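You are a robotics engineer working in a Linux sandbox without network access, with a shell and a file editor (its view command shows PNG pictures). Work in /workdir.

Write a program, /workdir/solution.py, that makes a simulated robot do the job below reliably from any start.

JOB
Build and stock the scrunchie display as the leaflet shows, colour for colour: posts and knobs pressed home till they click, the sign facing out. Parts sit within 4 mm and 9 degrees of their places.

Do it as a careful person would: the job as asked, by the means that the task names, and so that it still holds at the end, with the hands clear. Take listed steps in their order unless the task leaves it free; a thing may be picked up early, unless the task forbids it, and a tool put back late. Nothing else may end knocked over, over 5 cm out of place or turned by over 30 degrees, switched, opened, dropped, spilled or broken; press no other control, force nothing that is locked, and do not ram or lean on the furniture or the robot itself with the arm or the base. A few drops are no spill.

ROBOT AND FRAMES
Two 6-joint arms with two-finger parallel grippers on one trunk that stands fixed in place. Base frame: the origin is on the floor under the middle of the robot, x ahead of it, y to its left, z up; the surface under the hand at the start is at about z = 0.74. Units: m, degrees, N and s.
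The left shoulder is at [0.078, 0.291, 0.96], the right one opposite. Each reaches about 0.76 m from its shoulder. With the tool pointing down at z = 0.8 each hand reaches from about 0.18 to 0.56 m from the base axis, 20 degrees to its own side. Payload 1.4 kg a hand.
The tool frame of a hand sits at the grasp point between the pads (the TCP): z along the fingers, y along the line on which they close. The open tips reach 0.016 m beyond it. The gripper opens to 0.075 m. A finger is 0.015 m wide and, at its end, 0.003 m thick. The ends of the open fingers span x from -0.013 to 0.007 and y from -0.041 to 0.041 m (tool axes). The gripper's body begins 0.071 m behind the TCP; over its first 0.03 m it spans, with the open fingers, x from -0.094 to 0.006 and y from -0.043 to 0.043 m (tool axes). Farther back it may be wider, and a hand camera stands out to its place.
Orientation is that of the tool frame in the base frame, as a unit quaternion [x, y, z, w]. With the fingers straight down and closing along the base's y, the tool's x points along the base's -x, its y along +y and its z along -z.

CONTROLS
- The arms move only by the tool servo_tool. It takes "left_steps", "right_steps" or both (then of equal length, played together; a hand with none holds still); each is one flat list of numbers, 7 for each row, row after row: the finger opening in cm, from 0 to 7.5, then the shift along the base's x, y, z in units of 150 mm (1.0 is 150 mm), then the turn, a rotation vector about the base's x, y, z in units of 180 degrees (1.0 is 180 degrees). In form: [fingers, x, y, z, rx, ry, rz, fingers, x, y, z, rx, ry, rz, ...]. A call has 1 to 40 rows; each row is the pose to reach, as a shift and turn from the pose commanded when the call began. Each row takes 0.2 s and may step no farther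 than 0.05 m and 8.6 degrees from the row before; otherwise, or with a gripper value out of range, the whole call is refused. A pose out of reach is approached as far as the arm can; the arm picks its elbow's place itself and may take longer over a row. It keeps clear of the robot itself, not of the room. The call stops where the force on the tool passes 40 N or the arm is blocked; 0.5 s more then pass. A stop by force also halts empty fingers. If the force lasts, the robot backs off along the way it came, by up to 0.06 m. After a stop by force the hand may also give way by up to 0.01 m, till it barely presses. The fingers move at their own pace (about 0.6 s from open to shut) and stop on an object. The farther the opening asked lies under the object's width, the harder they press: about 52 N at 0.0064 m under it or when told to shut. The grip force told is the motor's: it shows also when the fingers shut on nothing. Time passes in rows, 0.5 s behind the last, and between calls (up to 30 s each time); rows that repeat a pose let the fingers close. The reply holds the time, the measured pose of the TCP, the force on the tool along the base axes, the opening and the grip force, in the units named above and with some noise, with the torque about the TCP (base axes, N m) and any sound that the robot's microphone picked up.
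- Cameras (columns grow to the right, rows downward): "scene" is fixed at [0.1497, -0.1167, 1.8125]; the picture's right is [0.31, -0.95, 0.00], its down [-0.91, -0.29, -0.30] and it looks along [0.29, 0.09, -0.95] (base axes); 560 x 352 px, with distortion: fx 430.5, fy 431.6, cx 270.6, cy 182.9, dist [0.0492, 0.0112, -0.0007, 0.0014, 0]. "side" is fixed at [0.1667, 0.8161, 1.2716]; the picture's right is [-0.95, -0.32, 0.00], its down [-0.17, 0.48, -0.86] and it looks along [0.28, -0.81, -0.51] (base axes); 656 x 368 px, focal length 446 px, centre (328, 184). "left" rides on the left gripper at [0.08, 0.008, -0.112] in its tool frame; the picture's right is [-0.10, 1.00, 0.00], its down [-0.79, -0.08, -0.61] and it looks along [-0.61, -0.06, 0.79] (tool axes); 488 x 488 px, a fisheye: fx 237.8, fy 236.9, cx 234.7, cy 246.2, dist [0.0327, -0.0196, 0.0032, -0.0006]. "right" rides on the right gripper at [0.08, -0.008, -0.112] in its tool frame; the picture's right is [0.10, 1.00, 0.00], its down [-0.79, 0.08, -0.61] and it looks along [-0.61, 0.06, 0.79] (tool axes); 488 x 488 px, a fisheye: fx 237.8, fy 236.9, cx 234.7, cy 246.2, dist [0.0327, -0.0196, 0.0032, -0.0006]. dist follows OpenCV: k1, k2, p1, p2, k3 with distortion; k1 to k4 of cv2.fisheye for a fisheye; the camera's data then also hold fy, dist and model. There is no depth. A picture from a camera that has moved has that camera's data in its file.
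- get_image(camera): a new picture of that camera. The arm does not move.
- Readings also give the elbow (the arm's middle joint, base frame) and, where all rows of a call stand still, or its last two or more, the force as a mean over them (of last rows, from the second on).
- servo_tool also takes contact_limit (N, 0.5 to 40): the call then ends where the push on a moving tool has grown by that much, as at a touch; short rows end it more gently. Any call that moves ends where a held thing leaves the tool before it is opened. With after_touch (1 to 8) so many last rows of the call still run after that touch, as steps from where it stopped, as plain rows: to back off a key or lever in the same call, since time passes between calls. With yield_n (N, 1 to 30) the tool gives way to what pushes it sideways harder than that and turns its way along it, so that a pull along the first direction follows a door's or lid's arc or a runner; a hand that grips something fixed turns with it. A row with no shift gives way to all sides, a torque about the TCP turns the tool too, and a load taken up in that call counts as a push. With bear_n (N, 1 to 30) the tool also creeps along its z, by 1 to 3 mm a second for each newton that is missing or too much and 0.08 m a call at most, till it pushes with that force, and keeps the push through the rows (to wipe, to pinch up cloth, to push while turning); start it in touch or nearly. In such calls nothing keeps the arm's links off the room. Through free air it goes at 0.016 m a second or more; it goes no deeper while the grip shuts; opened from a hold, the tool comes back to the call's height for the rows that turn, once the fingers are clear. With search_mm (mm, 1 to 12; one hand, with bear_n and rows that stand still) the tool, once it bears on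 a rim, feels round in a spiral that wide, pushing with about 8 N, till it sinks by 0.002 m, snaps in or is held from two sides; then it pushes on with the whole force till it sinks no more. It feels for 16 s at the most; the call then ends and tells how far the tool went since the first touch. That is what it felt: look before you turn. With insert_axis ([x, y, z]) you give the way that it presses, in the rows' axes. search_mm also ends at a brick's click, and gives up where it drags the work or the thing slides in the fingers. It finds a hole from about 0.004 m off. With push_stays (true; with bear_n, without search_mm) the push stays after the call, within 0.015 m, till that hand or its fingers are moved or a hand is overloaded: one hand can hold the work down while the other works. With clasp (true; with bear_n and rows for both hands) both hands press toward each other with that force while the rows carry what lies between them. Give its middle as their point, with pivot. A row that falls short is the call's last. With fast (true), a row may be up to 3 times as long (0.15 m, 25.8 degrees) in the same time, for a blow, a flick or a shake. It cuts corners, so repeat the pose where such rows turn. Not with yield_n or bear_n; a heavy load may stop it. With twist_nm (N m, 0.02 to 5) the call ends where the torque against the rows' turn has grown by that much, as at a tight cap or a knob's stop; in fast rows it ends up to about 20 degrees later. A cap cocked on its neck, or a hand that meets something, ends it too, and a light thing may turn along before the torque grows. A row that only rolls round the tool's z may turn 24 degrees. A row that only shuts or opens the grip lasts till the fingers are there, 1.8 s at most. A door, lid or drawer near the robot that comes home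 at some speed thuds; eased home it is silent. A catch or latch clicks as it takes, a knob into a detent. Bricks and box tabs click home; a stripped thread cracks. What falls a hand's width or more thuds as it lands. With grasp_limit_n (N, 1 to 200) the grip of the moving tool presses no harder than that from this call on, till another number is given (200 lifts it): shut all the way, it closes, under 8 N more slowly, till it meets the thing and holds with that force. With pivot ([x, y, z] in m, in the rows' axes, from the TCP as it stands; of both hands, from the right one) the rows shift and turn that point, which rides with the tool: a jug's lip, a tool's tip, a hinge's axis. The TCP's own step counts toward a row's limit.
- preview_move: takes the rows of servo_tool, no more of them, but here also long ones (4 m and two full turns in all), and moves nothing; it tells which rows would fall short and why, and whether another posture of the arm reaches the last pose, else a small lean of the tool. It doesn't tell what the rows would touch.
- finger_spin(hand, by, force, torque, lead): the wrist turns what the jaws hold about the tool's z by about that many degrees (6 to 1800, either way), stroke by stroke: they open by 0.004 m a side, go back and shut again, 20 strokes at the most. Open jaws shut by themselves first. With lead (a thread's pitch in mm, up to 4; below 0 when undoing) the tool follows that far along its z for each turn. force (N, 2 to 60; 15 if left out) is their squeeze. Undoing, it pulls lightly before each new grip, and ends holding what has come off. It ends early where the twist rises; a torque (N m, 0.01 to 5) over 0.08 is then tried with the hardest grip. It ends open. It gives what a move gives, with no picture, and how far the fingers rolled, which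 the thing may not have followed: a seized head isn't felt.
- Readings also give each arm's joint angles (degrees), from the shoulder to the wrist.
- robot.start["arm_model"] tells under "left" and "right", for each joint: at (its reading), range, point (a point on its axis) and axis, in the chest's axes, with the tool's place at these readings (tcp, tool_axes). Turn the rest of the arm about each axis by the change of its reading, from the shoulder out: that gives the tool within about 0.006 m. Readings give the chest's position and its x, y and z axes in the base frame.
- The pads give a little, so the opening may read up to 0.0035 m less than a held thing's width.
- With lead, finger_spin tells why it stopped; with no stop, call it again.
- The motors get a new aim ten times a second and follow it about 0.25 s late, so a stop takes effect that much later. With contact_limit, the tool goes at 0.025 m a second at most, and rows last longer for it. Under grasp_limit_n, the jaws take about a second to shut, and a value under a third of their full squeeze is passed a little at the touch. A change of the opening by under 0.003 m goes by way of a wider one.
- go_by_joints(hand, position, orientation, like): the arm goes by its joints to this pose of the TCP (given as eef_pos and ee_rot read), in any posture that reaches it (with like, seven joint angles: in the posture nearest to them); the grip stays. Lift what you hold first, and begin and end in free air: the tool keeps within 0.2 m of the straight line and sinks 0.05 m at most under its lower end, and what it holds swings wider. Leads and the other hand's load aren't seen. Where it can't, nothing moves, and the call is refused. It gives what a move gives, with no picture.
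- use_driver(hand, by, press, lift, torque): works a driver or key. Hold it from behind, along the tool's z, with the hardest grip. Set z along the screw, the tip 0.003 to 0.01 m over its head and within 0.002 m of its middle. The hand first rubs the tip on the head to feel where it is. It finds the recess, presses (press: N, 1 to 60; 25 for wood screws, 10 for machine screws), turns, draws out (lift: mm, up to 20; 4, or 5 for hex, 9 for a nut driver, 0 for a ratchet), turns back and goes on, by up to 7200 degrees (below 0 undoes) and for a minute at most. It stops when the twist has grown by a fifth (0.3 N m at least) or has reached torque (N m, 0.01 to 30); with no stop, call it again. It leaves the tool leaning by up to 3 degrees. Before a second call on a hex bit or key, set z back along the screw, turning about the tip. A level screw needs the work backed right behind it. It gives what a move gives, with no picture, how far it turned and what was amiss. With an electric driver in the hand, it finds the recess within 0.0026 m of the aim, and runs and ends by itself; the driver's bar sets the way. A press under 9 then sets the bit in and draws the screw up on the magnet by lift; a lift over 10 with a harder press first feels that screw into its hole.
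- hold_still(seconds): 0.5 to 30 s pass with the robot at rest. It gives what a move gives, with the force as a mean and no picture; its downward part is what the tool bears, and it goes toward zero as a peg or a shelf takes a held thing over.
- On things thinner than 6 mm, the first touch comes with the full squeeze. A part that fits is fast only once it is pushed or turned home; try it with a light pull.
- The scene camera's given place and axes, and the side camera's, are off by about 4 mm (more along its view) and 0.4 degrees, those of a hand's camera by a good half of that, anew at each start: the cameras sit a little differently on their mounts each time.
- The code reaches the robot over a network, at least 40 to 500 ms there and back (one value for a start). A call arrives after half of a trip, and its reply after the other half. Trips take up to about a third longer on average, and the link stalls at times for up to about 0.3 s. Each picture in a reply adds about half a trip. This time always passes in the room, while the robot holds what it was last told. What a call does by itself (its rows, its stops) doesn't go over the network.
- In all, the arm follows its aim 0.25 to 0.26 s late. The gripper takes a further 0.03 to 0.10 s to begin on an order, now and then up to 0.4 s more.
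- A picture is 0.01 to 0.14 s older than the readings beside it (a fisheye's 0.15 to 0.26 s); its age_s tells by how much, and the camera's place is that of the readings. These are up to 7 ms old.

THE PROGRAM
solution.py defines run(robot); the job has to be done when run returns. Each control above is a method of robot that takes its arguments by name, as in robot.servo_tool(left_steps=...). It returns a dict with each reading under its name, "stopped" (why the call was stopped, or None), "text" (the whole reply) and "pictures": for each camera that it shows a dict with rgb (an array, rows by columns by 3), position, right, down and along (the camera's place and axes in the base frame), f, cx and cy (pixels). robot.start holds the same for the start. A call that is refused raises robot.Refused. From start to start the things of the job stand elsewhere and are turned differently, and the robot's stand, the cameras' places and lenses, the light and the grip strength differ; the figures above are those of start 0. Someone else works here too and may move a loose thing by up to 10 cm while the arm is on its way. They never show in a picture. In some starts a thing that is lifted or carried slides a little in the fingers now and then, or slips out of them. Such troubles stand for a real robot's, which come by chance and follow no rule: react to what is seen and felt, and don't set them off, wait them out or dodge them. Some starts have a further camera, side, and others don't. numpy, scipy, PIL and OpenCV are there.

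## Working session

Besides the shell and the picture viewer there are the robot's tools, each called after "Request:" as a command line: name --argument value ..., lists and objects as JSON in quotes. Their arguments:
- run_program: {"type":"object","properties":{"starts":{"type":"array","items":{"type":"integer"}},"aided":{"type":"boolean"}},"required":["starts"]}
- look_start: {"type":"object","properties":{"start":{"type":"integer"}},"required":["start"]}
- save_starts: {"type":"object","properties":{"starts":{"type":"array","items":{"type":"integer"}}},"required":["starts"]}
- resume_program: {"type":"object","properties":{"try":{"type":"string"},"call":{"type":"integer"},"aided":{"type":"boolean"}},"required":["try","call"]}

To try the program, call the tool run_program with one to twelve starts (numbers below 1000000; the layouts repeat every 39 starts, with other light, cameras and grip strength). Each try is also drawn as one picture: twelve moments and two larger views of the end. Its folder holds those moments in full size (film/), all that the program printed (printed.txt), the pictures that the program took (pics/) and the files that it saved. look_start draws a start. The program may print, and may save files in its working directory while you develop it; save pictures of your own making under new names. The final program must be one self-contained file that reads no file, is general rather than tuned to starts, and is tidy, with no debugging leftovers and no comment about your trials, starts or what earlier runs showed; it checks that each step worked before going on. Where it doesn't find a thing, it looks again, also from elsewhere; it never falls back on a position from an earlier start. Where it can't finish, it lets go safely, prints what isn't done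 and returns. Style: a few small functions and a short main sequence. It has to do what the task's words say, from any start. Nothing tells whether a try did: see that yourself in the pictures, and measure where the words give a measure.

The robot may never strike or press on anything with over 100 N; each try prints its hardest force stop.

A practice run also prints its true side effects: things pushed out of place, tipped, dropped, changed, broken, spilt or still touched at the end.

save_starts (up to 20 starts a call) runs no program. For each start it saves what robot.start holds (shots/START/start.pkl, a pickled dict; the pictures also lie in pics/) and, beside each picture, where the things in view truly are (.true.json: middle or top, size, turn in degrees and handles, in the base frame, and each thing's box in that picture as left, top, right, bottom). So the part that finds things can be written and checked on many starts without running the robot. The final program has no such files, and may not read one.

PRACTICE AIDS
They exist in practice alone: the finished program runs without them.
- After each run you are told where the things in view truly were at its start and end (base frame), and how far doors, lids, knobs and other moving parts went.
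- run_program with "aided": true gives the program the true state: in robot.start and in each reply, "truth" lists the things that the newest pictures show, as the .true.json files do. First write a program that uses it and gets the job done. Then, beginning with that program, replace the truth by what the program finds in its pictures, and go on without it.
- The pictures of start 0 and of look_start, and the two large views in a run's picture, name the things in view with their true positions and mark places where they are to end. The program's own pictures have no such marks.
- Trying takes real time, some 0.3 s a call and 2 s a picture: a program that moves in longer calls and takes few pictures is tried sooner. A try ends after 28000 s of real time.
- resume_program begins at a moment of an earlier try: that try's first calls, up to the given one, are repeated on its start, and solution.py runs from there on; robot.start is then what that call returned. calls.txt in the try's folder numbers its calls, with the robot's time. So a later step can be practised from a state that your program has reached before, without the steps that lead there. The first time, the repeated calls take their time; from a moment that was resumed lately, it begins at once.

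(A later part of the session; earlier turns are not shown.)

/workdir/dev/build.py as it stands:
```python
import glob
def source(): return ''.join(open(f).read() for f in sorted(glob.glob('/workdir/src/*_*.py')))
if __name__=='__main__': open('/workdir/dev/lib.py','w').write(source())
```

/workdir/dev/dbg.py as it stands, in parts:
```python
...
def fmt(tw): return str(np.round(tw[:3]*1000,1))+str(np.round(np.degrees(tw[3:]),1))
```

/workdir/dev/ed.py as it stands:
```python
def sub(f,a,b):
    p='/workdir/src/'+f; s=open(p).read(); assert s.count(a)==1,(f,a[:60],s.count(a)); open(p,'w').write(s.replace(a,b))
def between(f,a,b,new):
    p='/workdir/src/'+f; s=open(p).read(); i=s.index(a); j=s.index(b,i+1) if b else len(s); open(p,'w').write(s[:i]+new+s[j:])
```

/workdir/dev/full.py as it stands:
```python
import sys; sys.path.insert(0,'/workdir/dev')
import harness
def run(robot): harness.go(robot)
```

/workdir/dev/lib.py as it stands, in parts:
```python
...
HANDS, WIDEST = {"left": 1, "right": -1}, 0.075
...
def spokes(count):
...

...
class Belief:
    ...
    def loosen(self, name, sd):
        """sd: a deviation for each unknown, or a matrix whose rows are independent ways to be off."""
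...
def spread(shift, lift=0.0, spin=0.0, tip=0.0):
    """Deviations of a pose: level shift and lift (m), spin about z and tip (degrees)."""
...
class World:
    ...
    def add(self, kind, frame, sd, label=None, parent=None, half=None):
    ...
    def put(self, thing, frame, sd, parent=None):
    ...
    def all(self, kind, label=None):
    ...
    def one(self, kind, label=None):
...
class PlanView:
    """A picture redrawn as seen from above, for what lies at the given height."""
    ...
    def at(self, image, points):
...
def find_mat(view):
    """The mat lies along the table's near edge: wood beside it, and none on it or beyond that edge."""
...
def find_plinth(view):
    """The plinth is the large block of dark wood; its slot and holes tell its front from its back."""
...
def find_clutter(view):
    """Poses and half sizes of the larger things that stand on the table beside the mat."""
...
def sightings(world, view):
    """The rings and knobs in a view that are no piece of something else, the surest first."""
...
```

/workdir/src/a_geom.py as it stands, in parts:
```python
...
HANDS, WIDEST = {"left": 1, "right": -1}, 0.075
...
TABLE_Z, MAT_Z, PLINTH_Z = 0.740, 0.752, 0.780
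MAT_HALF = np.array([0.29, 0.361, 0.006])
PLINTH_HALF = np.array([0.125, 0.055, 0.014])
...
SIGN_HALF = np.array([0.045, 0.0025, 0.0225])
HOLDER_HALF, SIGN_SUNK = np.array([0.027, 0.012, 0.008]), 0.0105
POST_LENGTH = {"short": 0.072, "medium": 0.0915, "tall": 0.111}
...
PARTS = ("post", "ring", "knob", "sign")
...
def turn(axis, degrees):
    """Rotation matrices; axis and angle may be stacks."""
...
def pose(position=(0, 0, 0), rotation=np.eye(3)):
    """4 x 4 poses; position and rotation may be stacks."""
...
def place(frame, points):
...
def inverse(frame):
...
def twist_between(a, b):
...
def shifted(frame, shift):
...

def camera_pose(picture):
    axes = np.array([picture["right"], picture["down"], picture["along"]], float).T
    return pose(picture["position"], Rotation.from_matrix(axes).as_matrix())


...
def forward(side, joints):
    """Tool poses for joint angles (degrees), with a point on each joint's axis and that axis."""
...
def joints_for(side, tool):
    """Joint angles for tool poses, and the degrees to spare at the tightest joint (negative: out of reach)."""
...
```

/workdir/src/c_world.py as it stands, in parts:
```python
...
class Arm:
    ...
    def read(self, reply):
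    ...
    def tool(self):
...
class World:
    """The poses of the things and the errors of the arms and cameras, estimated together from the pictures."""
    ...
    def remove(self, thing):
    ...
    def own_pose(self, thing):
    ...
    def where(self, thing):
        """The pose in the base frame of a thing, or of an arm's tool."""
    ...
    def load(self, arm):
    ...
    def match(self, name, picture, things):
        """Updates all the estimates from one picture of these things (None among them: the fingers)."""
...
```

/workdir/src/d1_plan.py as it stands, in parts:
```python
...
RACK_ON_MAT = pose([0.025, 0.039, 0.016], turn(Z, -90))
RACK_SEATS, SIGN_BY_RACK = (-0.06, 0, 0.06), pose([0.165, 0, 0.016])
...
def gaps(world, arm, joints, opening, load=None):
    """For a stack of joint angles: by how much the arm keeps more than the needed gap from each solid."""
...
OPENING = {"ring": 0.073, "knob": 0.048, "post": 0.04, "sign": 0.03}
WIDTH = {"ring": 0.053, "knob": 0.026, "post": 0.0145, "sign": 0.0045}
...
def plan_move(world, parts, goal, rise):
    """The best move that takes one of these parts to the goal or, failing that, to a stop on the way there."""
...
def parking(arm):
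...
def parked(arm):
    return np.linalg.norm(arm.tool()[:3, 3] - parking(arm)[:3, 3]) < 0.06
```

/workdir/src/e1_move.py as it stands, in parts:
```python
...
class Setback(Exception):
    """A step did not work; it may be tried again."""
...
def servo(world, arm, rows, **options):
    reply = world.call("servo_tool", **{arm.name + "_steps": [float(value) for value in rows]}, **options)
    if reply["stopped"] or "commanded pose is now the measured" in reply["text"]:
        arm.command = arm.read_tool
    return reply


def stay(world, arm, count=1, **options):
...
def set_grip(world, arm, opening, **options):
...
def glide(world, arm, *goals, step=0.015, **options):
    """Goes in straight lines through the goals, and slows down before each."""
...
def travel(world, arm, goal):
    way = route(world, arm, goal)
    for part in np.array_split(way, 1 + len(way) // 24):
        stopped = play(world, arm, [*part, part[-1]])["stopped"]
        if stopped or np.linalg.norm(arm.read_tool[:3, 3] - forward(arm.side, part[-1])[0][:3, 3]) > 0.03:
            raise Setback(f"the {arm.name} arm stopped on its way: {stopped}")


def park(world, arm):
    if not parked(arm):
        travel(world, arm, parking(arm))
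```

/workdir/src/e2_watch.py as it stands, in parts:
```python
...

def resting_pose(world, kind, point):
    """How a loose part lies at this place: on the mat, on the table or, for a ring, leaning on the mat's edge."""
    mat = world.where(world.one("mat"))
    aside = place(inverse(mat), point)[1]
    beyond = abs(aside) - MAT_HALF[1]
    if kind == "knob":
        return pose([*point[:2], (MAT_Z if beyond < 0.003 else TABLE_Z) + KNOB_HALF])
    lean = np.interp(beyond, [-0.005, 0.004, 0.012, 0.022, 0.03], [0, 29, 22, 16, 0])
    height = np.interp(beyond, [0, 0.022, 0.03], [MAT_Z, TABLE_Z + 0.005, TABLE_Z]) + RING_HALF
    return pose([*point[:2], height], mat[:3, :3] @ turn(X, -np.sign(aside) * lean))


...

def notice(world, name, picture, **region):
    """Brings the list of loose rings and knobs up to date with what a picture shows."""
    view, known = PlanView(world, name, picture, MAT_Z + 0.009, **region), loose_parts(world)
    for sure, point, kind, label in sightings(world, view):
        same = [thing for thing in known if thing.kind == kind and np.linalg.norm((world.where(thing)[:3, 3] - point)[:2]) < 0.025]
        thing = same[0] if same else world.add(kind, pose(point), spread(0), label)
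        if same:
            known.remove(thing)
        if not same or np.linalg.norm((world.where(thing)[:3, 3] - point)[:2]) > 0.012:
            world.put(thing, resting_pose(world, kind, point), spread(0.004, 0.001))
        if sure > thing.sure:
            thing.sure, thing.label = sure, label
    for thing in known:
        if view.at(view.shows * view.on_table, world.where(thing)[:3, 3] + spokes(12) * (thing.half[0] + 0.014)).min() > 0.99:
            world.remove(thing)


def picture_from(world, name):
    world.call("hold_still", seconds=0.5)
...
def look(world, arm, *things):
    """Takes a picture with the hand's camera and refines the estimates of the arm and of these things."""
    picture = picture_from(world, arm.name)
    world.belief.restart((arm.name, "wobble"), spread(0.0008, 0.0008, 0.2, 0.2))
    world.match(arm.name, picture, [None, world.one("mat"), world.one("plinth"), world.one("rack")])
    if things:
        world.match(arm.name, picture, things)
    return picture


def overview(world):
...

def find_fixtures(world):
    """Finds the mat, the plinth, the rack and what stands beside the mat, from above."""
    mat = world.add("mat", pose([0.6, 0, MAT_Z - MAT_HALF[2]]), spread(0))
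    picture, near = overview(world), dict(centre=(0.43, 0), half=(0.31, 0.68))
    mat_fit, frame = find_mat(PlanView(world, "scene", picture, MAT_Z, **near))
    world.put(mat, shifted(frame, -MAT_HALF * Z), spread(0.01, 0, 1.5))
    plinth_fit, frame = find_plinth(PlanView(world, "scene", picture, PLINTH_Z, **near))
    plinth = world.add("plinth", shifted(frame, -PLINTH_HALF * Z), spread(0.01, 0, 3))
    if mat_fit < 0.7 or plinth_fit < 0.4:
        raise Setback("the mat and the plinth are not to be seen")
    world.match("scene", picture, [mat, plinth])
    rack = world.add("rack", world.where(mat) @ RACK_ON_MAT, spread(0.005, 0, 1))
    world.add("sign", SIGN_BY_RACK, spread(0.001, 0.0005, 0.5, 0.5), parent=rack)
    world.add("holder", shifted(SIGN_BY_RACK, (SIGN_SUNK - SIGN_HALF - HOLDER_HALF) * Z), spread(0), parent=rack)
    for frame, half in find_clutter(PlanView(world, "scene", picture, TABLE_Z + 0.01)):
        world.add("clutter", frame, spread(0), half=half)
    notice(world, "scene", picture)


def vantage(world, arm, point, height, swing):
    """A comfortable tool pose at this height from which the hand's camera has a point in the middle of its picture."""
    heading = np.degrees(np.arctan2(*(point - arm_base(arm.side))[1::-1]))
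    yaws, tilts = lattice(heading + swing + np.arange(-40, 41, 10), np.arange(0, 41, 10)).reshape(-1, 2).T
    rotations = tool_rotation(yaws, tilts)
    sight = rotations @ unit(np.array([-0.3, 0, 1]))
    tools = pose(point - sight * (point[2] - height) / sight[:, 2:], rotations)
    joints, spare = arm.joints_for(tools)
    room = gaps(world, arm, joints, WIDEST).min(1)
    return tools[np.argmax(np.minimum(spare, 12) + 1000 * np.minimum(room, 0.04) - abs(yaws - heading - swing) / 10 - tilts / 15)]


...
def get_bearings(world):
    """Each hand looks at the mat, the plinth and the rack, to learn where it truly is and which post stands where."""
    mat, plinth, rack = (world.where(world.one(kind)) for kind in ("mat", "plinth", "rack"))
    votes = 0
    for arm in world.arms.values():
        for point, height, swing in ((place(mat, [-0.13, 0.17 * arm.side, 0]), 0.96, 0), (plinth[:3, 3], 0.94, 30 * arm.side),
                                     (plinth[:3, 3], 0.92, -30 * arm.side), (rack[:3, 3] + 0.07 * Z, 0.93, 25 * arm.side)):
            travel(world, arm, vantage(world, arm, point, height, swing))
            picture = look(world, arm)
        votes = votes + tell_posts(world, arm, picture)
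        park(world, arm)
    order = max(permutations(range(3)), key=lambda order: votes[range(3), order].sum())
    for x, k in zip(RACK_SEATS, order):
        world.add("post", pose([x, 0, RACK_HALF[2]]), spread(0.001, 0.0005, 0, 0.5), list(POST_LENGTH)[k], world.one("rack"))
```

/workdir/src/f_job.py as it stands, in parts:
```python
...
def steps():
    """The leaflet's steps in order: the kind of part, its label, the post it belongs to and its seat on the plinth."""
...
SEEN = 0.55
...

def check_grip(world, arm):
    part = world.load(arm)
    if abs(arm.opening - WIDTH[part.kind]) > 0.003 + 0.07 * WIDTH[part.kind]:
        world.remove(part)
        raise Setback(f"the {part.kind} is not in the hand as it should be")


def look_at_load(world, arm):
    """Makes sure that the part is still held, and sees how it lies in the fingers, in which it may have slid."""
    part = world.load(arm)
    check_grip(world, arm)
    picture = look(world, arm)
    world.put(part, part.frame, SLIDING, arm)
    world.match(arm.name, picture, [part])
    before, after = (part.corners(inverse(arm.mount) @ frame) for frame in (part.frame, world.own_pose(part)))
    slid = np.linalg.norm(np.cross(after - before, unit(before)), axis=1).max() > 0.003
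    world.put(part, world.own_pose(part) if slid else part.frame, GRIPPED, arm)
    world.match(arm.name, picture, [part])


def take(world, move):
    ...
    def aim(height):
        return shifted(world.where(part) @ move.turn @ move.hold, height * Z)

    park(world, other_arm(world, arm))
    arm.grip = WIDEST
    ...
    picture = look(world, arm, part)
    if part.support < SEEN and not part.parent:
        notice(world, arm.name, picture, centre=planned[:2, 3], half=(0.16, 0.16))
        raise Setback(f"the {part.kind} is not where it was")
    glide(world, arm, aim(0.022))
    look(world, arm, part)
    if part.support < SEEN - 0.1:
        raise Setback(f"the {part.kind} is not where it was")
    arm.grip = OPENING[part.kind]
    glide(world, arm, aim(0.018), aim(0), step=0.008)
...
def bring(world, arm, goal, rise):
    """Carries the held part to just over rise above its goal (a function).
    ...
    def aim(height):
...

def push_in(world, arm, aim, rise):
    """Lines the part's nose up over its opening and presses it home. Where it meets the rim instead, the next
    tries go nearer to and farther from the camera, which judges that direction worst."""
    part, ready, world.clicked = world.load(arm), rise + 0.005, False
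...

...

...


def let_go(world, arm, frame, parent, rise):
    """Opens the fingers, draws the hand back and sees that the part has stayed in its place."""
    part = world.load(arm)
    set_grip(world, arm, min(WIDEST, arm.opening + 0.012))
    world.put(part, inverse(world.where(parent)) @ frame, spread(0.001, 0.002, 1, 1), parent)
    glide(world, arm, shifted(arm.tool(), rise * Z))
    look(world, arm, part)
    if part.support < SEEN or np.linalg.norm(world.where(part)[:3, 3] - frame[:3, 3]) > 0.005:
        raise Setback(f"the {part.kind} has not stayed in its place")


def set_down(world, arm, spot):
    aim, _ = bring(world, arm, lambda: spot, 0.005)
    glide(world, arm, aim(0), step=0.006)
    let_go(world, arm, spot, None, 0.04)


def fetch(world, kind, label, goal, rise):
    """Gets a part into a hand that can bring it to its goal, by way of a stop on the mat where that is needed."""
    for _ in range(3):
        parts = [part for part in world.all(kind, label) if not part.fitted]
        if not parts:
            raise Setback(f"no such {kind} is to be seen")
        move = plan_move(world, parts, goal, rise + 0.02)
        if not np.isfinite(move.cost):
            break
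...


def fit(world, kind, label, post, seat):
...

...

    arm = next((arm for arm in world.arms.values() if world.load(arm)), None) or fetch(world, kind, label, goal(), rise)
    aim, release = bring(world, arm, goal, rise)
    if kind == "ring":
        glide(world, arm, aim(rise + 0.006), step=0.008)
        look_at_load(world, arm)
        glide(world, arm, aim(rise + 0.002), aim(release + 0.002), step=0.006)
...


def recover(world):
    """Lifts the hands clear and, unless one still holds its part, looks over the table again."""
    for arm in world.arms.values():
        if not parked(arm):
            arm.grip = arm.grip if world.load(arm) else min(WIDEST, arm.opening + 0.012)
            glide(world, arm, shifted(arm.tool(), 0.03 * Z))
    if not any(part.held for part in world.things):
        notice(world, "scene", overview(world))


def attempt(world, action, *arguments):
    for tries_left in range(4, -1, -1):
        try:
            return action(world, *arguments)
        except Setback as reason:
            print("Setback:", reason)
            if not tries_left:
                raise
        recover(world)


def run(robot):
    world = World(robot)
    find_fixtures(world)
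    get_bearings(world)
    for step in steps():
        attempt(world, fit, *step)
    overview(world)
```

```bash
cd /workdir; grep -E "pli 0\.[0-4]" runs/015_start7/trace.txt | cut -c1-140; for r in 015_start7 015_start28; do python3 - $r <<'E'
import re,sys
L=open(f'/workdir/runs/{sys.argv[1]}/trace.txt').read().split('\n'); out=[]
for i,l in enumerate(L):
    if 'plan_move' in l:
        m=re.search(r'(rin|pos|kno|sig) ([\d.]+)/([\d.]+)',L[i-1])
        if m: out.append(m.group(0))
print(out)
E
done; cat runs/015_start7/printed.txt | head; sed -n 1,12p runs/015_start7/calls.txt | cut -c1-200; ls runs/015_start7
```

```text
113     left [-0.8 -0.7 -0.1][-0.1  0.1  0. ] mat 0.81/0.1  pli 0.00/0.0  rac 0.00/0.0 
116     left [ 0.1 -0.3 -0.4][-0.   0.1 -0. ] mat 0.84/0.1  pli 0.00/0.0  rac 0.00/0.0 
122     left [ 0.  -0.1 -0.1][-0.  0. -0.] mat 0.81/0.1  pli 0.00/0.0  rac 0.00/0.0 
141     right [ 0.9  2.6 -2.8][0.2 0.4 0.1] mat 0.85/0.2  pli 0.00/0.0  rac 0.00/0.0 
144     right [-0.3  0.2 -0.4][-0.   0.1  0. ] mat 0.85/0.2  pli 0.00/0.0  rac 0.00/0.0 
149     right [-0.8  0.4 -0.6][0.1 0.2 0.1] mat 0.87/0.2  pli 0.00/0.0  rac 0.00/0.0 
230     right [-0.3 -1.1 -0.4][-0.1  0.2 -0.3] mat 0.81/0.3  pli 0.00/0.0  rac 0.00/0.0 
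233     right [ 0.2  0.5 -0.4][ 0.  0. -0.] mat 0.83/0.3  pli 0.00/0.0  rac 0.00/0.0 
239     right [-0.2 -0.2 -0.4][-0.   0.2 -0.1] mat 0.82/0.3  pli 0.00/0.0  rac 0.00/0.0 
255     left [-0.2 -0.1 -0.5][-0.   0.1  0.1] mat 0.85/0.2  pli 0.00/0.0  rac 0.00/0.0 
258     left [-0.   0.1  0.1][ 0.  -0.   0.1] mat 0.72/0.2  pli 0.00/0.0  rac 0.00/0.0 
265     left [-0.2  0.5 -0.4][0.  0.1 0.1] mat 0.84/0.1  pli 0.00/0.0  rac 0.00/0.0 
302     left [0.1 0.5 0.1][ 0.  -0.1  0. ] mat 0.82/0.2  pli 0.00/0.0  rac 0.00/0.0 
305     left [0.1 0.4 0.1][ 0. -0. -0.] mat 0.86/0.2  pli 0.00/0.0  rac 0.00/0.0 
313     left [ 0.  -0.8 -0.4][-0.   0.1 -0.1] mat 0.83/0.2  pli 0.00/0.0  rac 0.00/0.0 
381     right [-0.8 -1.  -1.2][ 0.2  0.3 -0.2] mat 0.80/0.3  pli 0.17/0.3  rac 0.85/1.0 
384     right [-0.4 -0.6 -0.2][ 0.1  0.2 -0.2] mat 0.84/0.2  pli 0.15/0.3  rac 0.52/0.5 
389     right [-0.2 -0.2 -0.7][ 0.1  0.2 -0.2] mat 0.77/0.3  pli 0.17/0.3  rac 0.60/0.7 
404     right [-0.8  0.7  0.6][-0.1 -0.   0.1] mat 0.68/0.3  pli 0.48/0.4  rac 0.84/1.0 
415     right [0.2 0.5 0.4][-0.   0.  -0.1] mat 0.32/0.2  pli 0.43/0.4  rac 0.86/0.0 
['pos 0.79/1.0', 'pos 0.82/0.8', 'pos 0.81/0.9', 'rin 0.74/0.9', 'rin 0.82/0.8', 'rin 0.77/0.9', 'rin 0.85/0.5', 'rin 0.66/0.3', 'rin 0.80/0.4', 'rin 0.82/0.4', 'rin 0.75/0.4', 'rin 0.73/0.4', 'kno 0.76/1.0', 'kno 0.83/1.0', 'kno 0.73/1.0']
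['pos 0.83/1.0', 'pos 0.81/0.8', 'pos 0.83/1.0', 'rin 0.70/0.8', 'rin 0.81/0.9', 'rin 0.84/0.8', 'rin 0.79/0.4', 'rin 0.81/0.4', 'rin 0.83/0.4', 'rin 0.84/0.4', 'rin 0.77/0.4', 'rin 0.80/0.5', 'kno 0.83/1.0']
calls 433 real 988
1 2.8 s servo_tool
2 6.4 s servo_tool
3 7.5 s hold_still
4 7.5 s get_image
5 15.0 s servo_tool
6 16.0 s hold_still
7 16.1 s get_image
8 18.7 s servo_tool
9 19.8 s hold_still
10 19.9 s get_image
11 23.4 s servo_tool
12 24.4 s hold_still
calls.txt
film
film.png
ov
pics
printed.txt
snap
solution.py
trace.txt
```

```bash
cd /workdir/dev; cat > /tmp/e.py <<'E'
import sys; sys.path.insert(0,'/workdir/dev')
from ed import *
sub('e1_move.py','''    if reply["stopped"] or "commanded pose is now the measured" in reply["text"]:
        arm.command = arm.read_tool
''','''    fell_short = "out of reach" in reply["text"] and apart(arm.command, arm.read_tool) > 0.008
    if reply["stopped"] or fell_short or "commanded pose is now the measured" in reply["text"]:
        arm.command = arm.read_tool
''')
sub('a_geom.py','''def camera_pose(picture):''','''def apart(a, b):
    return np.linalg.norm(a[:3, 3] - b[:3, 3])


def camera_pose(picture):''')
sub('d1_plan.py','np.linalg.norm(arm.tool()[:3, 3] - parking(arm)[:3, 3]) < 0.06','apart(arm.tool(), parking(arm)) < 0.06')
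sub('e1_move.py','np.linalg.norm(arm.read_tool[:3, 3] - forward(arm.side, part[-1])[0][:3, 3]) > 0.03','apart(arm.read_tool, forward(arm.side, part[-1])[0]) > 0.03')
sub('e1_move.py','''def park(world, arm):''','''def lift_clear(world, arm):
    """Goes straight up till the hand and what it holds are free of everything."""
    tools = pose(np.arange(0.02, 0.12, 0.01)[:, None] * Z) @ arm.tool()
    joints, spare = arm.joints_for(tools)
    room = np.minimum(gaps(world, arm, joints, arm.opening, world.load(arm)).min(1), 0.008)
    glide(world, arm, tools[np.argmax(room + np.minimum(spare, 0))])


def park(world, arm):''')
sub('e2_watch.py','''def notice(world, name, picture, **region):
    """Brings the list of loose rings and knobs up to date with what a picture shows."""''','''def notice(world, name, picture, certain=None, **region):
    """Brings the list of loose rings and knobs, other than the certain one, up to date with what a picture shows."""''')
sub('e2_watch.py','''        if not same or np.linalg.norm((world.where(thing)[:3, 3] - point)[:2]) > 0.012:''','''        if not same or thing is not certain and np.linalg.norm((world.where(thing)[:3, 3] - point)[:2]) > 0.012:''')
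sub('e2_watch.py','''    for thing in known:
        if view.at(view.shows * view.on_table, world.where(thing)[:3, 3] + spokes(12) * (thing.half[0] + 0.014)).min() > 0.99:
            world.remove(thing)
''','''    for thing in known:
        middle = world.where(thing)[:3, 3]
        in_view = view.at(view.shows * view.on_table, middle + spokes(12) * (thing.half[0] + 0.014)).min() > 0.99
        if in_view and thing is not certain and view.at(view.bare, middle + spokes(12) * thing.half[0] * 0.65).mean() > 0.5:
            world.remove(thing)
''')
between('e2_watch.py','def find_fixtures','def vantage','''def views(world):
    """Pictures of the table: from above first and then, while more are asked for, from each hand."""
    yield "scene", overview(world)
    for arm in world.arms.values():
        for x, y in ((0.3, 0.05), (0.5, 0.1), (0.55, 0.38), (0.3, 0.35)):
            travel(world, arm, vantage(world, arm, np.array([x, y * arm.side, MAT_Z]), 0.93, 0))
            yield arm.name, look(world, arm)
        park(world, arm)


def find_fixtures(world):
    """Finds the mat, the plinth, the rack and what stands beside the mat."""
    for thing in list(world.things):
        world.remove(thing)
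    mat = world.add("mat", pose([0.6, 0, MAT_Z - MAT_HALF[2]]), spread(0))
    for name, picture in views(world):
        mat_fit, frame = find_mat(PlanView(world, name, picture, MAT_Z, **NEAR_HALF))
        if mat_fit > 0.7:
            world.put(mat, shifted(frame, -MAT_HALF * Z), spread(0.01, 0, 1.5))
            plinth_fit, frame = find_plinth(PlanView(world, name, picture, PLINTH_Z, **NEAR_HALF))
            if plinth_fit > 0.4:
                break
    else:
        raise Setback("the mat and the plinth are not to be seen")
    world.match(name, picture, [mat, world.add("plinth", shifted(frame, -PLINTH_HALF * Z), spread(0.01, 0, 3))])
    rack = world.add("rack", world.where(mat) @ RACK_ON_MAT, spread(0.005, 0, 1))
    world.add("sign", SIGN_BY_RACK, spread(0.001, 0.0005, 0.5, 0.5), parent=rack)
    world.add("holder", shifted(SIGN_BY_RACK, (SIGN_SUNK - SIGN_HALF - HOLDER_HALF) * Z), spread(0), parent=rack)
    for frame, half in find_clutter(PlanView(world, name, picture, TABLE_Z + 0.01)):
        world.add("clutter", frame, spread(0), half=half)
    notice(world, name, picture)


def survey(world):
    """Looks over the table from above for things that have been moved."""
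    picture, plinth = overview(world), world.one("plinth")
    fit, frame = find_plinth(PlanView(world, "scene", picture, PLINTH_Z, **NEAR_HALF))
    frame, known = shifted(frame, -PLINTH_HALF * Z), world.where(plinth)
    if fit > 0.4 and apart(frame, known) > 0.015:
        world.put(plinth, frame @ pose(rotation=turn(Z, 180 * (frame[:3, 0] @ known[:3, 0] < 0))), spread(0.01, 0, 3))
        world.match("scene", picture, [plinth])
        world.belief.loosen(plinth, spread(0.002, 0, 1))
    notice(world, "scene", picture)


''')
sub('e2_watch.py','''def resting_pose(''','''NEAR_HALF = dict(centre=(0.43, 0), half=(0.31, 0.68))


def resting_pose(''')
sub('e2_watch.py','''[None, world.one("mat"), world.one("plinth"), world.one("rack")])''','''[None, *world.all("mat"), *world.all("plinth"), *world.all("rack")])''')
sub('e2_watch.py','''list(POST_LENGTH)[k], world.one("rack"))
''','''list(POST_LENGTH)[k], world.one("rack"))
    survey(world)
''')
between('f_job.py','def check_grip','def look_at_load','''def still_held(world, arm):
    """Whether the fingers are as far apart as their part is wide. A part that is gone has to be found anew."""
    part = world.load(arm)
    if part and abs(arm.opening - WIDTH[part.kind]) > 0.003 + 0.07 * WIDTH[part.kind]:
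        world.remove(part)
    return world.load(arm) is not None


def check_grip(world, arm):
    if not still_held(world, arm):
        raise Setback("the part is not in the hand as it should be")


''')
sub('f_job.py','''    if part.support < SEEN and not part.parent:
        notice(world, arm.name, picture, centre=planned[:2, 3], half=(0.16, 0.16))
        raise Setback(f"the {part.kind} is not where it was")
    glide(world, arm, aim(0.022))
    look(world, arm, part)
    if part.support < SEEN - 0.1:
        raise Setback(f"the {part.kind} is not where it was")
''','''    notice(world, arm.name, picture, part if part.support > SEEN else None, centre=planned[:2, 3], half=(0.14, 0.14))
    if part not in world.things or apart(world.where(part), planned) > 0.015 or \\
            gaps(world, arm, arm.joints_for(aim(0)[None])[0], OPENING[part.kind]).min() < -0.004:
        raise Setback(f"things have moved about the {part.kind}")
    glide(world, arm, aim(0.022))
    look(world, arm, part)
    if part.support < SEEN - 0.1:
        world.remove(part)
        raise Setback(f"the {part.kind} is not where it was")
''')
sub('f_job.py','''    look_at_load(world, arm)
    return aim, spin[2, 3]''','''    look_at_load(world, arm)
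    return aim, spin[2, 3]''')
between('f_job.py','def let_go','def set_down','''def let_go(world, arm, frame, parent, rise):
    """Opens the fingers, draws the hand back and sees that the part has stayed in its place."""
    part, own = world.load(arm), inverse(world.where(parent)) @ frame
    set_grip(world, arm, min(WIDEST, arm.opening + 0.012))
    world.put(part, own, spread(0), parent)
    glide(world, arm, shifted(arm.tool(), rise * Z))
    for swing in (None, 30, -30):
        if swing:
            travel(world, arm, vantage(world, arm, frame[:3, 3], 0.91, swing))
        world.put(part, own, spread(0.001, 0.002, 1, 1), parent)
        look(world, arm, part)
        if part.support > SEEN and apart(world.own_pose(part), own) < 0.005:
            return
    world.remove(part)
    raise Setback(f"the {part.kind} has not stayed in its place")


''')
sub('f_job.py','''def fetch(world, kind, label, goal, rise):''','''def search(world, kind, label):
    """The parts of this sort that are still to be fitted; where none is known, the cameras look for one."""
    pictures = views(world)
    while not (parts := [part for part in world.all(kind, label) if not part.fitted]):
        view = next(pictures, None)
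        if not view:
            raise Setback(f"no such {kind} is to be seen")
        notice(world, *view)
    return parts


def fetch(world, kind, label, goal, rise):''')
sub('f_job.py','''        parts = [part for part in world.all(kind, label) if not part.fitted]
        if not parts:
            raise Setback(f"no such {kind} is to be seen")
        move = plan_move(world, parts, goal, rise + 0.02)
''','''        move = plan_move(world, search(world, kind, label), goal, rise + 0.02)
''')
sub('f_job.py','''    aim, release = bring(world, arm, goal, rise)
    if kind == "ring":''','''    aim, release = bring(world, arm, goal, rise)
    if plinth.support < 0.3:
        raise Setback("the plinth is not where it was")
    if kind == "ring":''')
sub('f_job.py','''        push_in(world, arm, aim, rise)
    let_go''','''        push_in(world, arm, aim, rise)
        world.belief.loosen(plinth, spread(0.0003, 0, 0.1))
    let_go''')
between('f_job.py','def recover',None,'''def recover(world):
    """Lifts the hands clear and looks over the table again."""
    for arm in world.arms.values():
        if not parked(arm):
            stay(world, arm, 3)
            if not still_held(world, arm):
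                set_grip(world, arm, min(WIDEST, arm.opening + 0.012))
            lift_clear(world, arm)
    if world.all("rack"):
        survey(world)


def attempt(world, action, *arguments):
    for failures in range(6):
        try:
            if failures:
                recover(world)
            return action(world, *arguments)
        except (Setback, world.robot.Refused) as reason:
            print("Setback:", reason)
    raise Setback("too many setbacks")


def prepare(world):
    find_fixtures(world)
    get_bearings(world)


def run(robot):
    world = World(robot)
    attempt(world, prepare)
    for step in steps():
        attempt(world, fit, *step)
    overview(world)
''')
E
python /tmp/e.py && python build.py && export OMP_NUM_THREADS=1 OPENBLAS_NUM_THREADS=1 && cat > t46.py <<'E'
# plinth finder on the last scene picture; notice on hover pictures
from dbg import *
import re,time
for r in ('015_start7','015_start28'):
    for f in sorted(glob.glob(f'/workdir/runs/{r}/snap/*.pkl')):
        w,name,pic,T=pickle.load(open(f,'rb'))
        if name=='scene': continue
        a=w.arms[name]; L=[t for t in w.things if t.kind in PARTS and not t.fitted and not t.held]
        if w.load(a) or not L: continue
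        t=min(L,key=lambda t:apart(w.where(t),a.tool()))
        if not 0.05<apart(w.where(t),a.tool())<0.075 and t.kind!='post' or apart(w.where(t),a.tool())>0.12: continue
        before=set(w.things); w.match(name,pic,[None,w.one('mat'),w.one('plinth'),w.one('rack')]); t0=time.time()
        old={x:(w.where(x),x.label) for x in w.things}
        notice(w,name,pic,centre=w.where(t)[:2,3],half=(0.14,0.14))
        print(f[-13:],t.kind,'new',[(x.kind,x.label,round(float(x.sure),2),w.where(x)[:2,3].round(3)) for x in w.things if x not in before],'gone',[(x.kind,x.label,x is t) for x in before if x not in w.things],'chg',[(x.kind,x.label) for x in w.things if x in old and (apart(old[x][0],w.where(x))>0.001 or old[x][1]!=x.label)],round(time.time()-t0,1))
E
python t46.py; ls ../runs/015_start7/pics | tail -3
```

```text
/036_left.pkl post new [] gone [] chg [] 0.1
/039_left.pkl post new [] gone [] chg [] 0.1
/061_left.pkl post new [] gone [] chg [] 0.1
/064_left.pkl post new [] gone [] chg [] 0.1
/088_left.pkl post new [] gone [] chg [] 0.1
/091_left.pkl post new [] gone [] chg [] 0.1
/113_left.pkl ring new [] gone [] chg [] 0.1
141_right.pkl ring new [] gone [] chg [] 0.1
164_right.pkl ring new [] gone [] chg [] 0.1
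186_right.pkl ring new [] gone [] chg [] 0.1
208_right.pkl ring new [] gone [] chg [] 0.1
230_right.pkl ring new [('ring', 'cream', 0.23, array([ 0.432, -0.338]))] gone [] chg [] 0.1
/255_left.pkl ring new [] gone [] chg [] 0.1
/279_left.pkl ring new [] gone [] chg [] 0.1
/302_left.pkl ring new [] gone [] chg [] 0.1
/328_left.pkl knob new [] gone [] chg [] 0.1
355_right.pkl knob new [] gone [] chg [] 0.1
381_right.pkl knob new [] gone [] chg [] 0.1
404_right.pkl sign new [] gone [] chg [] 0.1
407_right.pkl sign new [] gone [] chg [] 0.1
/036_left.pkl post new [] gone [] chg [] 0.1
/039_left.pkl post new [] gone [] chg [] 0.1
/061_left.pkl post new [] gone [] chg [] 0.1
/064_left.pkl post new [] gone [] chg [] 0.1
/084_left.pkl post new [] gone [] chg [] 0.1
/087_left.pkl post new [] gone [] chg [] 0.1
/110_left.pkl ring new [] gone [] chg [] 0.1
/134_left.pkl ring new [] gone [] chg [] 0.1
/159_left.pkl ring new [] gone [] chg [] 0.1
/182_left.pkl ring new [] gone [] chg [] 0.1
/205_left.pkl ring new [] gone [] chg [] 0.1
233_right.pkl ring new [] gone [] chg [] 0.1
/257_left.pkl ring new [] gone [] chg [] 0.1
281_right.pkl ring new [] gone [] chg [] 0.1
/307_left.pkl ring new [] gone [] chg [] 0.1
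/330_left.pkl knob new [] gone [] chg [] 0.1
338_right.pkl knob new [] gone [] chg [] 0.1
364_right.pkl knob new [] gone [] chg [('knob', None)] 0.1
479_right.png
483_scene.json
483_scene.png
```

```bash
cd /workdir/dev; cat > /tmp/e.py <<'E'
import sys; sys.path.insert(0,'/workdir/dev')
from ed import *
sub('f_job.py','''    """The parts of this sort that are still to be fitted; where none is known, the cameras look for one."""''','''    """The parts of this sort that are still to be fitted; where none is known, the cameras look for one."""
    needed = sum(step[:2] == (kind, label) for step in steps()) - sum(part.fitted for part in world.all(kind, label))''')
sub('f_job.py','''        notice(world, *view)
    return parts''','''        notice(world, *view)
    return sorted(parts, key=lambda part: -part.sure)[:needed]''')
E
python /tmp/e.py && python build.py && export OMP_NUM_THREADS=1 OPENBLAS_NUM_THREADS=1 && cat > t47.py <<'E'
from dbg import *
import cv2
w,name,pic,T=pickle.load(open(sorted(glob.glob('/workdir/runs/015_start7/snap/*.pkl'))[-1],'rb'))
w0,_,p0,_=pickle.load(open(sorted(glob.glob('/workdir/runs/015_start7/snap/*scene.pkl'))[0],'rb'))
p0['rgb']=cv2.imread('/workdir/runs/015_start7/pics/483_scene.png')[:,:,::-1].copy()
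for n in HANDS: w.arms[n].joints=w0.arms[n].joints
fit,fr=find_plinth(PlanView(w,'scene',p0,PLINTH_Z,**NEAR_HALF)); print(fit,fmt(twist_between(fr,w.where(w.one('plinth')))))
print(sightings(w,PlanView(w,'scene',p0,MAT_Z+0.009)))
E
python t47.py; cp full.py ../solution.py
```

```text
0.425948 [  3.7  -1.9 -14. ][0.  0.  1.7]
[]
```

```bash
cd /workdir/dev; sed -i 's/harness.go(robot)/harness.go(robot,None,6)/' full.py; cp full.py ../solution.py
```

```text
(no output)
```

Request:
run_program --starts '[1,3,4,5]' --aided true

```text
start 1: the program ran to its end; ended at 826 s after 443 calls; force stops 0; side effects: none; picture: runs/017_start1/film.png
truly, at the start (base frame, m): display plinth middle [0.462, 0.103, 0.766], turned -84.0 degrees; pink sample scrunchie middle [0.369, 0.461, 0.762], turned -56.0 degrees; green sample scrunchie middle [0.571, -0.074, 0.762], turned 83.0 degrees; green sample scrunchie middle [0.526, 0.332, 0.762], turned 163.0 degrees; cream sample scrunchie middle [0.336, -0.202, 0.762], turned 178.0 degrees; pink sample scrunchie middle [0.488, 0.537, 0.75], turned 165.0 degrees; gold sample scrunchie middle [0.369, -0.109, 0.762], turned -139.0 degrees; gold sample scrunchie middle [0.57, 0.433, 0.762], turned -54.0 degrees; green sample scrunchie middle [0.595, -0.217, 0.762], turned 179.0 degrees; cream sample scrunchie middle [0.336, 0.174, 0.762], turned 60.0 degrees; name sign middle [0.617, 0.005, 0.778], turned -90.0 degrees; short post middle [0.617, 0.17, 0.79], turned -90.0 degrees; post knob middle [0.342, -0.023, 0.764], turned 172.0 degrees; tall post middle [0.617, 0.11, 0.81], turned -90.0 degrees; post knob middle [0.567, 0.077, 0.764], turned 57.0 degrees; medium post middle [0.617, 0.23, 0.8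], turned -90.0 degrees
truly, at the end (base frame, m): display plinth middle [0.462, 0.103, 0.766], turned -84.0 degrees; pink sample scrunchie middle [0.469, 0.184, 0.79], turned -39.0 degrees; green sample scrunchie middle [0.47, 0.183, 0.809], turned 80.0 degrees; green sample scrunchie middle [0.478, 0.105, 0.79], turned 139.0 degrees; cream sample scrunchie middle [0.487, 0.025, 0.829], turned -153.0 degrees; pink sample scrunchie middle [0.478, 0.105, 0.829], turned 81.0 degrees; gold sample scrunchie middle [0.477, 0.106, 0.848], turned -114.0 degrees; gold sample scrunchie middle [0.486, 0.025, 0.79], turned -59.0 degrees; green sample scrunchie middle [0.487, 0.024, 0.809], turned 176.0 degrees; cream sample scrunchie middle [0.478, 0.104, 0.809], turned 66.0 degrees; name sign middle [0.421, 0.103, 0.802], turned -84.0 degrees; short post middle [0.469, 0.184, 0.798], turned -92.0 degrees; post knob middle [0.469, 0.184, 0.837], turned 179.0 degrees; tall post middle [0.478, 0.105, 0.818], turned -104.0 degrees; post knob middle [0.486, 0.025, 0.857], turned 72.0 degrees; medium post middle [0.486, 0.025, 0.808], turned -103.0 degrees
calls 443 real 1234

start 3: the program ran to its end; ended at 1197 s after 607 calls; force stops 2, the hardest at 40 N; side effects: none; picture: runs/017_start3/film.png
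truly, at the start (base frame, m): display plinth middle [0.438, -0.062, 0.766], turned 102.0 degrees; pink sample scrunchie middle [0.316, 0.165, 0.762], turned 93.0 degrees; green sample scrunchie middle [0.286, -0.055, 0.762], turned 29.0 degrees; green sample scrunchie middle [0.311, 0.306, 0.762], turned -138.0 degrees; cream sample scrunchie middle [0.329, -0.289, 0.762], turned 9.0 degrees; pink sample scrunchie middle [0.436, 0.265, 0.762], turned -11.0 degrees; gold sample scrunchie middle [0.355, -0.417, 0.75], turned -92.0 degrees; gold sample scrunchie middle [0.573, 0.304, 0.762], turned -149.0 degrees; green sample scrunchie middle [0.566, -0.378, 0.762], turned 70.0 degrees; cream sample scrunchie middle [0.466, 0.385, 0.75], turned 71.0 degrees; name sign middle [0.567, -0.145, 0.778], turned -90.0 degrees; short post middle [0.567, 0.02, 0.79], turned -90.0 degrees; post knob middle [0.598, -0.224, 0.764], turned 66.0 degrees; tall post middle [0.567, -0.04, 0.81], turned -90.0 degrees; post knob middle [0.314, -0.202, 0.764], turned 169.0 degrees; medium post middle [0.567, 0.08, 0.8], turned -90.0 degrees
truly, at the end (base frame, m): display plinth middle [0.438, -0.062, 0.766], turned 102.0 degrees; pink sample scrunchie middle [0.44, -0.144, 0.79], turned 6.0 degrees; green sample scrunchie middle [0.44, -0.144, 0.809], turned -10.0 degrees; green sample scrunchie middle [0.404, 0.012, 0.809], turned 120.0 degrees; cream sample scrunchie middle [0.423, -0.065, 0.809], turned 81.0 degrees; pink sample scrunchie middle [0.423, -0.066, 0.829], turned -18.0 degrees; gold sample scrunchie middle [0.405, 0.012, 0.79], turned 42.0 degrees; gold sample scrunchie middle [0.421, -0.065, 0.848], turned 164.0 degrees; green sample scrunchie middle [0.422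, -0.067, 0.79], turned 175.0 degrees; cream sample scrunchie middle [0.404, 0.013, 0.829], turned 0.0 degrees; name sign middle [0.478, -0.059, 0.802], turned 102.0 degrees; short post middle [0.439, -0.144, 0.798], turned -128.0 degrees; post knob middle [0.405, 0.013, 0.857], turned 119.0 degrees; tall post middle [0.422, -0.066, 0.818], turned -107.0 degrees; post knob middle [0.422, -0.066, 0.877], turned 151.0 degrees; medium post middle [0.405, 0.013, 0.808], turned -111.0 degrees
444 Setback: the right arm stopped on its way: stopped in row 14 (right hand): the force on the tool passed its limit at 40 N (the readings are from after the stop); the commanded pose is now the measured one
483 Setback: the sign has not stayed in its place
517 Setback: no such sign is to be seen
547 Setback: no such sign is to be seen
577 Setback: no such sign is to be seen
607 Setback: no such sign is to be seen
calls 607 real 1784

start 4: the program ran to its end; ended at 830 s after 452 calls; force stops 0; side effects: none; picture: runs/017_start4/film.png
truly, at the start (base frame, m): display plinth middle [0.401, 0.073, 0.766], turned -91.0 degrees; pink sample scrunchie middle [0.357, 0.423, 0.753], turned -177.0 degrees; green sample scrunchie middle [0.275, -0.03, 0.762], turned 101.0 degrees; green sample scrunchie middle [0.585, 0.396, 0.762], turned 52.0 degrees; cream sample scrunchie middle [0.615, -0.236, 0.762], turned 44.0 degrees; pink sample scrunchie middle [0.466, 0.332, 0.762], turned -65.0 degrees; gold sample scrunchie middle [0.524, -0.13, 0.762], turned 172.0 degrees; gold sample scrunchie middle [0.291, 0.239, 0.762], turned 129.0 degrees; green sample scrunchie middle [0.447, -0.334, 0.758], turned -4.0 degrees; cream sample scrunchie middle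 [0.284, 0.096, 0.762], turned -112.0 degrees; name sign middle [0.57, -0.087, 0.778], turned -90.0 degrees; short post middle [0.569, 0.078, 0.79], turned -90.0 degrees; post knob middle [0.342, -0.375, 0.752], turned 99.0 degrees; tall post middle [0.569, 0.018, 0.81], turned -90.0 degrees; post knob middle [0.546, -0.217, 0.764], turned 160.0 degrees; medium post middle [0.568, 0.138, 0.8], turned -90.0 degrees
truly, at the end (base frame, m): display plinth middle [0.401, 0.073, 0.766], turned -91.0 degrees; pink sample scrunchie middle [0.419, 0.153, 0.79], turned 118.0 degrees; green sample scrunchie middle [0.417, 0.153, 0.809], turned 90.0 degrees; green sample scrunchie middle [0.417, 0.074, 0.79], turned -40.0 degrees; cream sample scrunchie middle [0.416, -0.007, 0.829], turned 64.0 degrees; pink sample scrunchie middle [0.417, 0.073, 0.829], turned -106.0 degrees; gold sample scrunchie middle [0.416, 0.072, 0.848], turned -166.0 degrees; gold sample scrunchie middle [0.414, -0.007, 0.79], turned 149.0 degrees; green sample scrunchie middle [0.415, -0.008, 0.809], turned 133.0 degrees; cream sample scrunchie middle [0.417, 0.074, 0.809], turned -76.0 degrees; name sign middle [0.363, 0.074, 0.792], turned -91.0 degrees; short post middle [0.418, 0.153, 0.798], turned -100.0 degrees; post knob middle [0.415, -0.007, 0.857], turned -170.0 degrees; tall post middle [0.416, 0.073, 0.818], turned -91.0 degrees; post knob middle [0.416, 0.073, 0.877], turned -131.0 degrees; medium post middle [0.415, -0.007, 0.808], turned -90.0 degrees
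calls 452 real 1238

start 5: the program ran to its end; ended at 888 s after 473 calls; force stops 0; side effects: none; picture: runs/017_start5/film.png
truly, at the start (base frame, m): display plinth middle [0.372, 0.03, 0.766], turned -90.0 degrees; pink sample scrunchie middle [0.501, 0.351, 0.762], turned 0.0 degrees; green sample scrunchie middle [0.391, -0.174, 0.762], turned 36.0 degrees; green sample scrunchie middle [0.382, 0.408, 0.756], turned 175.0 degrees; cream sample scrunchie middle [0.313, -0.356, 0.754], turned 127.0 degrees; pink sample scrunchie middle [0.285, 0.418, 0.75], turned 139.0 degrees; gold sample scrunchie middle [0.226, -0.056, 0.762], turned -43.0 degrees; gold sample scrunchie middle [0.416, 0.285, 0.762], turned 28.0 degrees; green sample scrunchie middle [0.528, -0.302, 0.762], turned 172.0 degrees; cream sample scrunchie middle [0.539, 0.211, 0.762], turned 86.0 degrees; name sign middle [0.517, -0.095, 0.778], turned -90.0 degrees; short post middle [0.517, 0.07, 0.79], turned -90.0 degrees; post knob middle [0.231, 0.089, 0.764], turned 167.0 degrees; tall post middle [0.517, 0.01, 0.81], turned -90.0 degrees; post knob middle [0.304, -0.139, 0.764], turned -84.0 degrees; medium post middle [0.517, 0.13, 0.8], turned -90.0 degrees
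truly, at the end (base frame, m): display plinth middle [0.372, 0.03, 0.766], turned -90.0 degrees; pink sample scrunchie middle [0.387, 0.031, 0.829], turned -60.0 degrees; green sample scrunchie middle [0.387, 0.11, 0.809], turned 107.0 degrees; green sample scrunchie middle [0.389, 0.03, 0.79], turned 64.0 degrees; cream sample scrunchie middle [0.388, 0.03, 0.809], turned -83.0 degrees; pink sample scrunchie middle [0.388, 0.111, 0.79], turned 68.0 degrees; gold sample scrunchie middle [0.387, 0.03, 0.848], turned -95.0 degrees; gold sample scrunchie middle [0.389, -0.05, 0.79], turned -11.0 degrees; green sample scrunchie middle [0.388, -0.051, 0.809], turned 173.0 degrees; cream sample scrunchie middle [0.388, -0.049, 0.829], turned 36.0 degrees; name sign middle [0.335, 0.029, 0.792], turned -90.0 degrees; short post middle [0.388, 0.11, 0.798], turned -41.0 degrees; post knob middle [0.388, -0.05, 0.857], turned 127.0 degrees; tall post middle [0.388, 0.03, 0.818], turned -111.0 degrees; post knob middle [0.388, 0.11, 0.837], turned -74.0 degrees; medium post middle [0.388, -0.05, 0.808], turned -100.0 degrees
calls 473 real 1317
```

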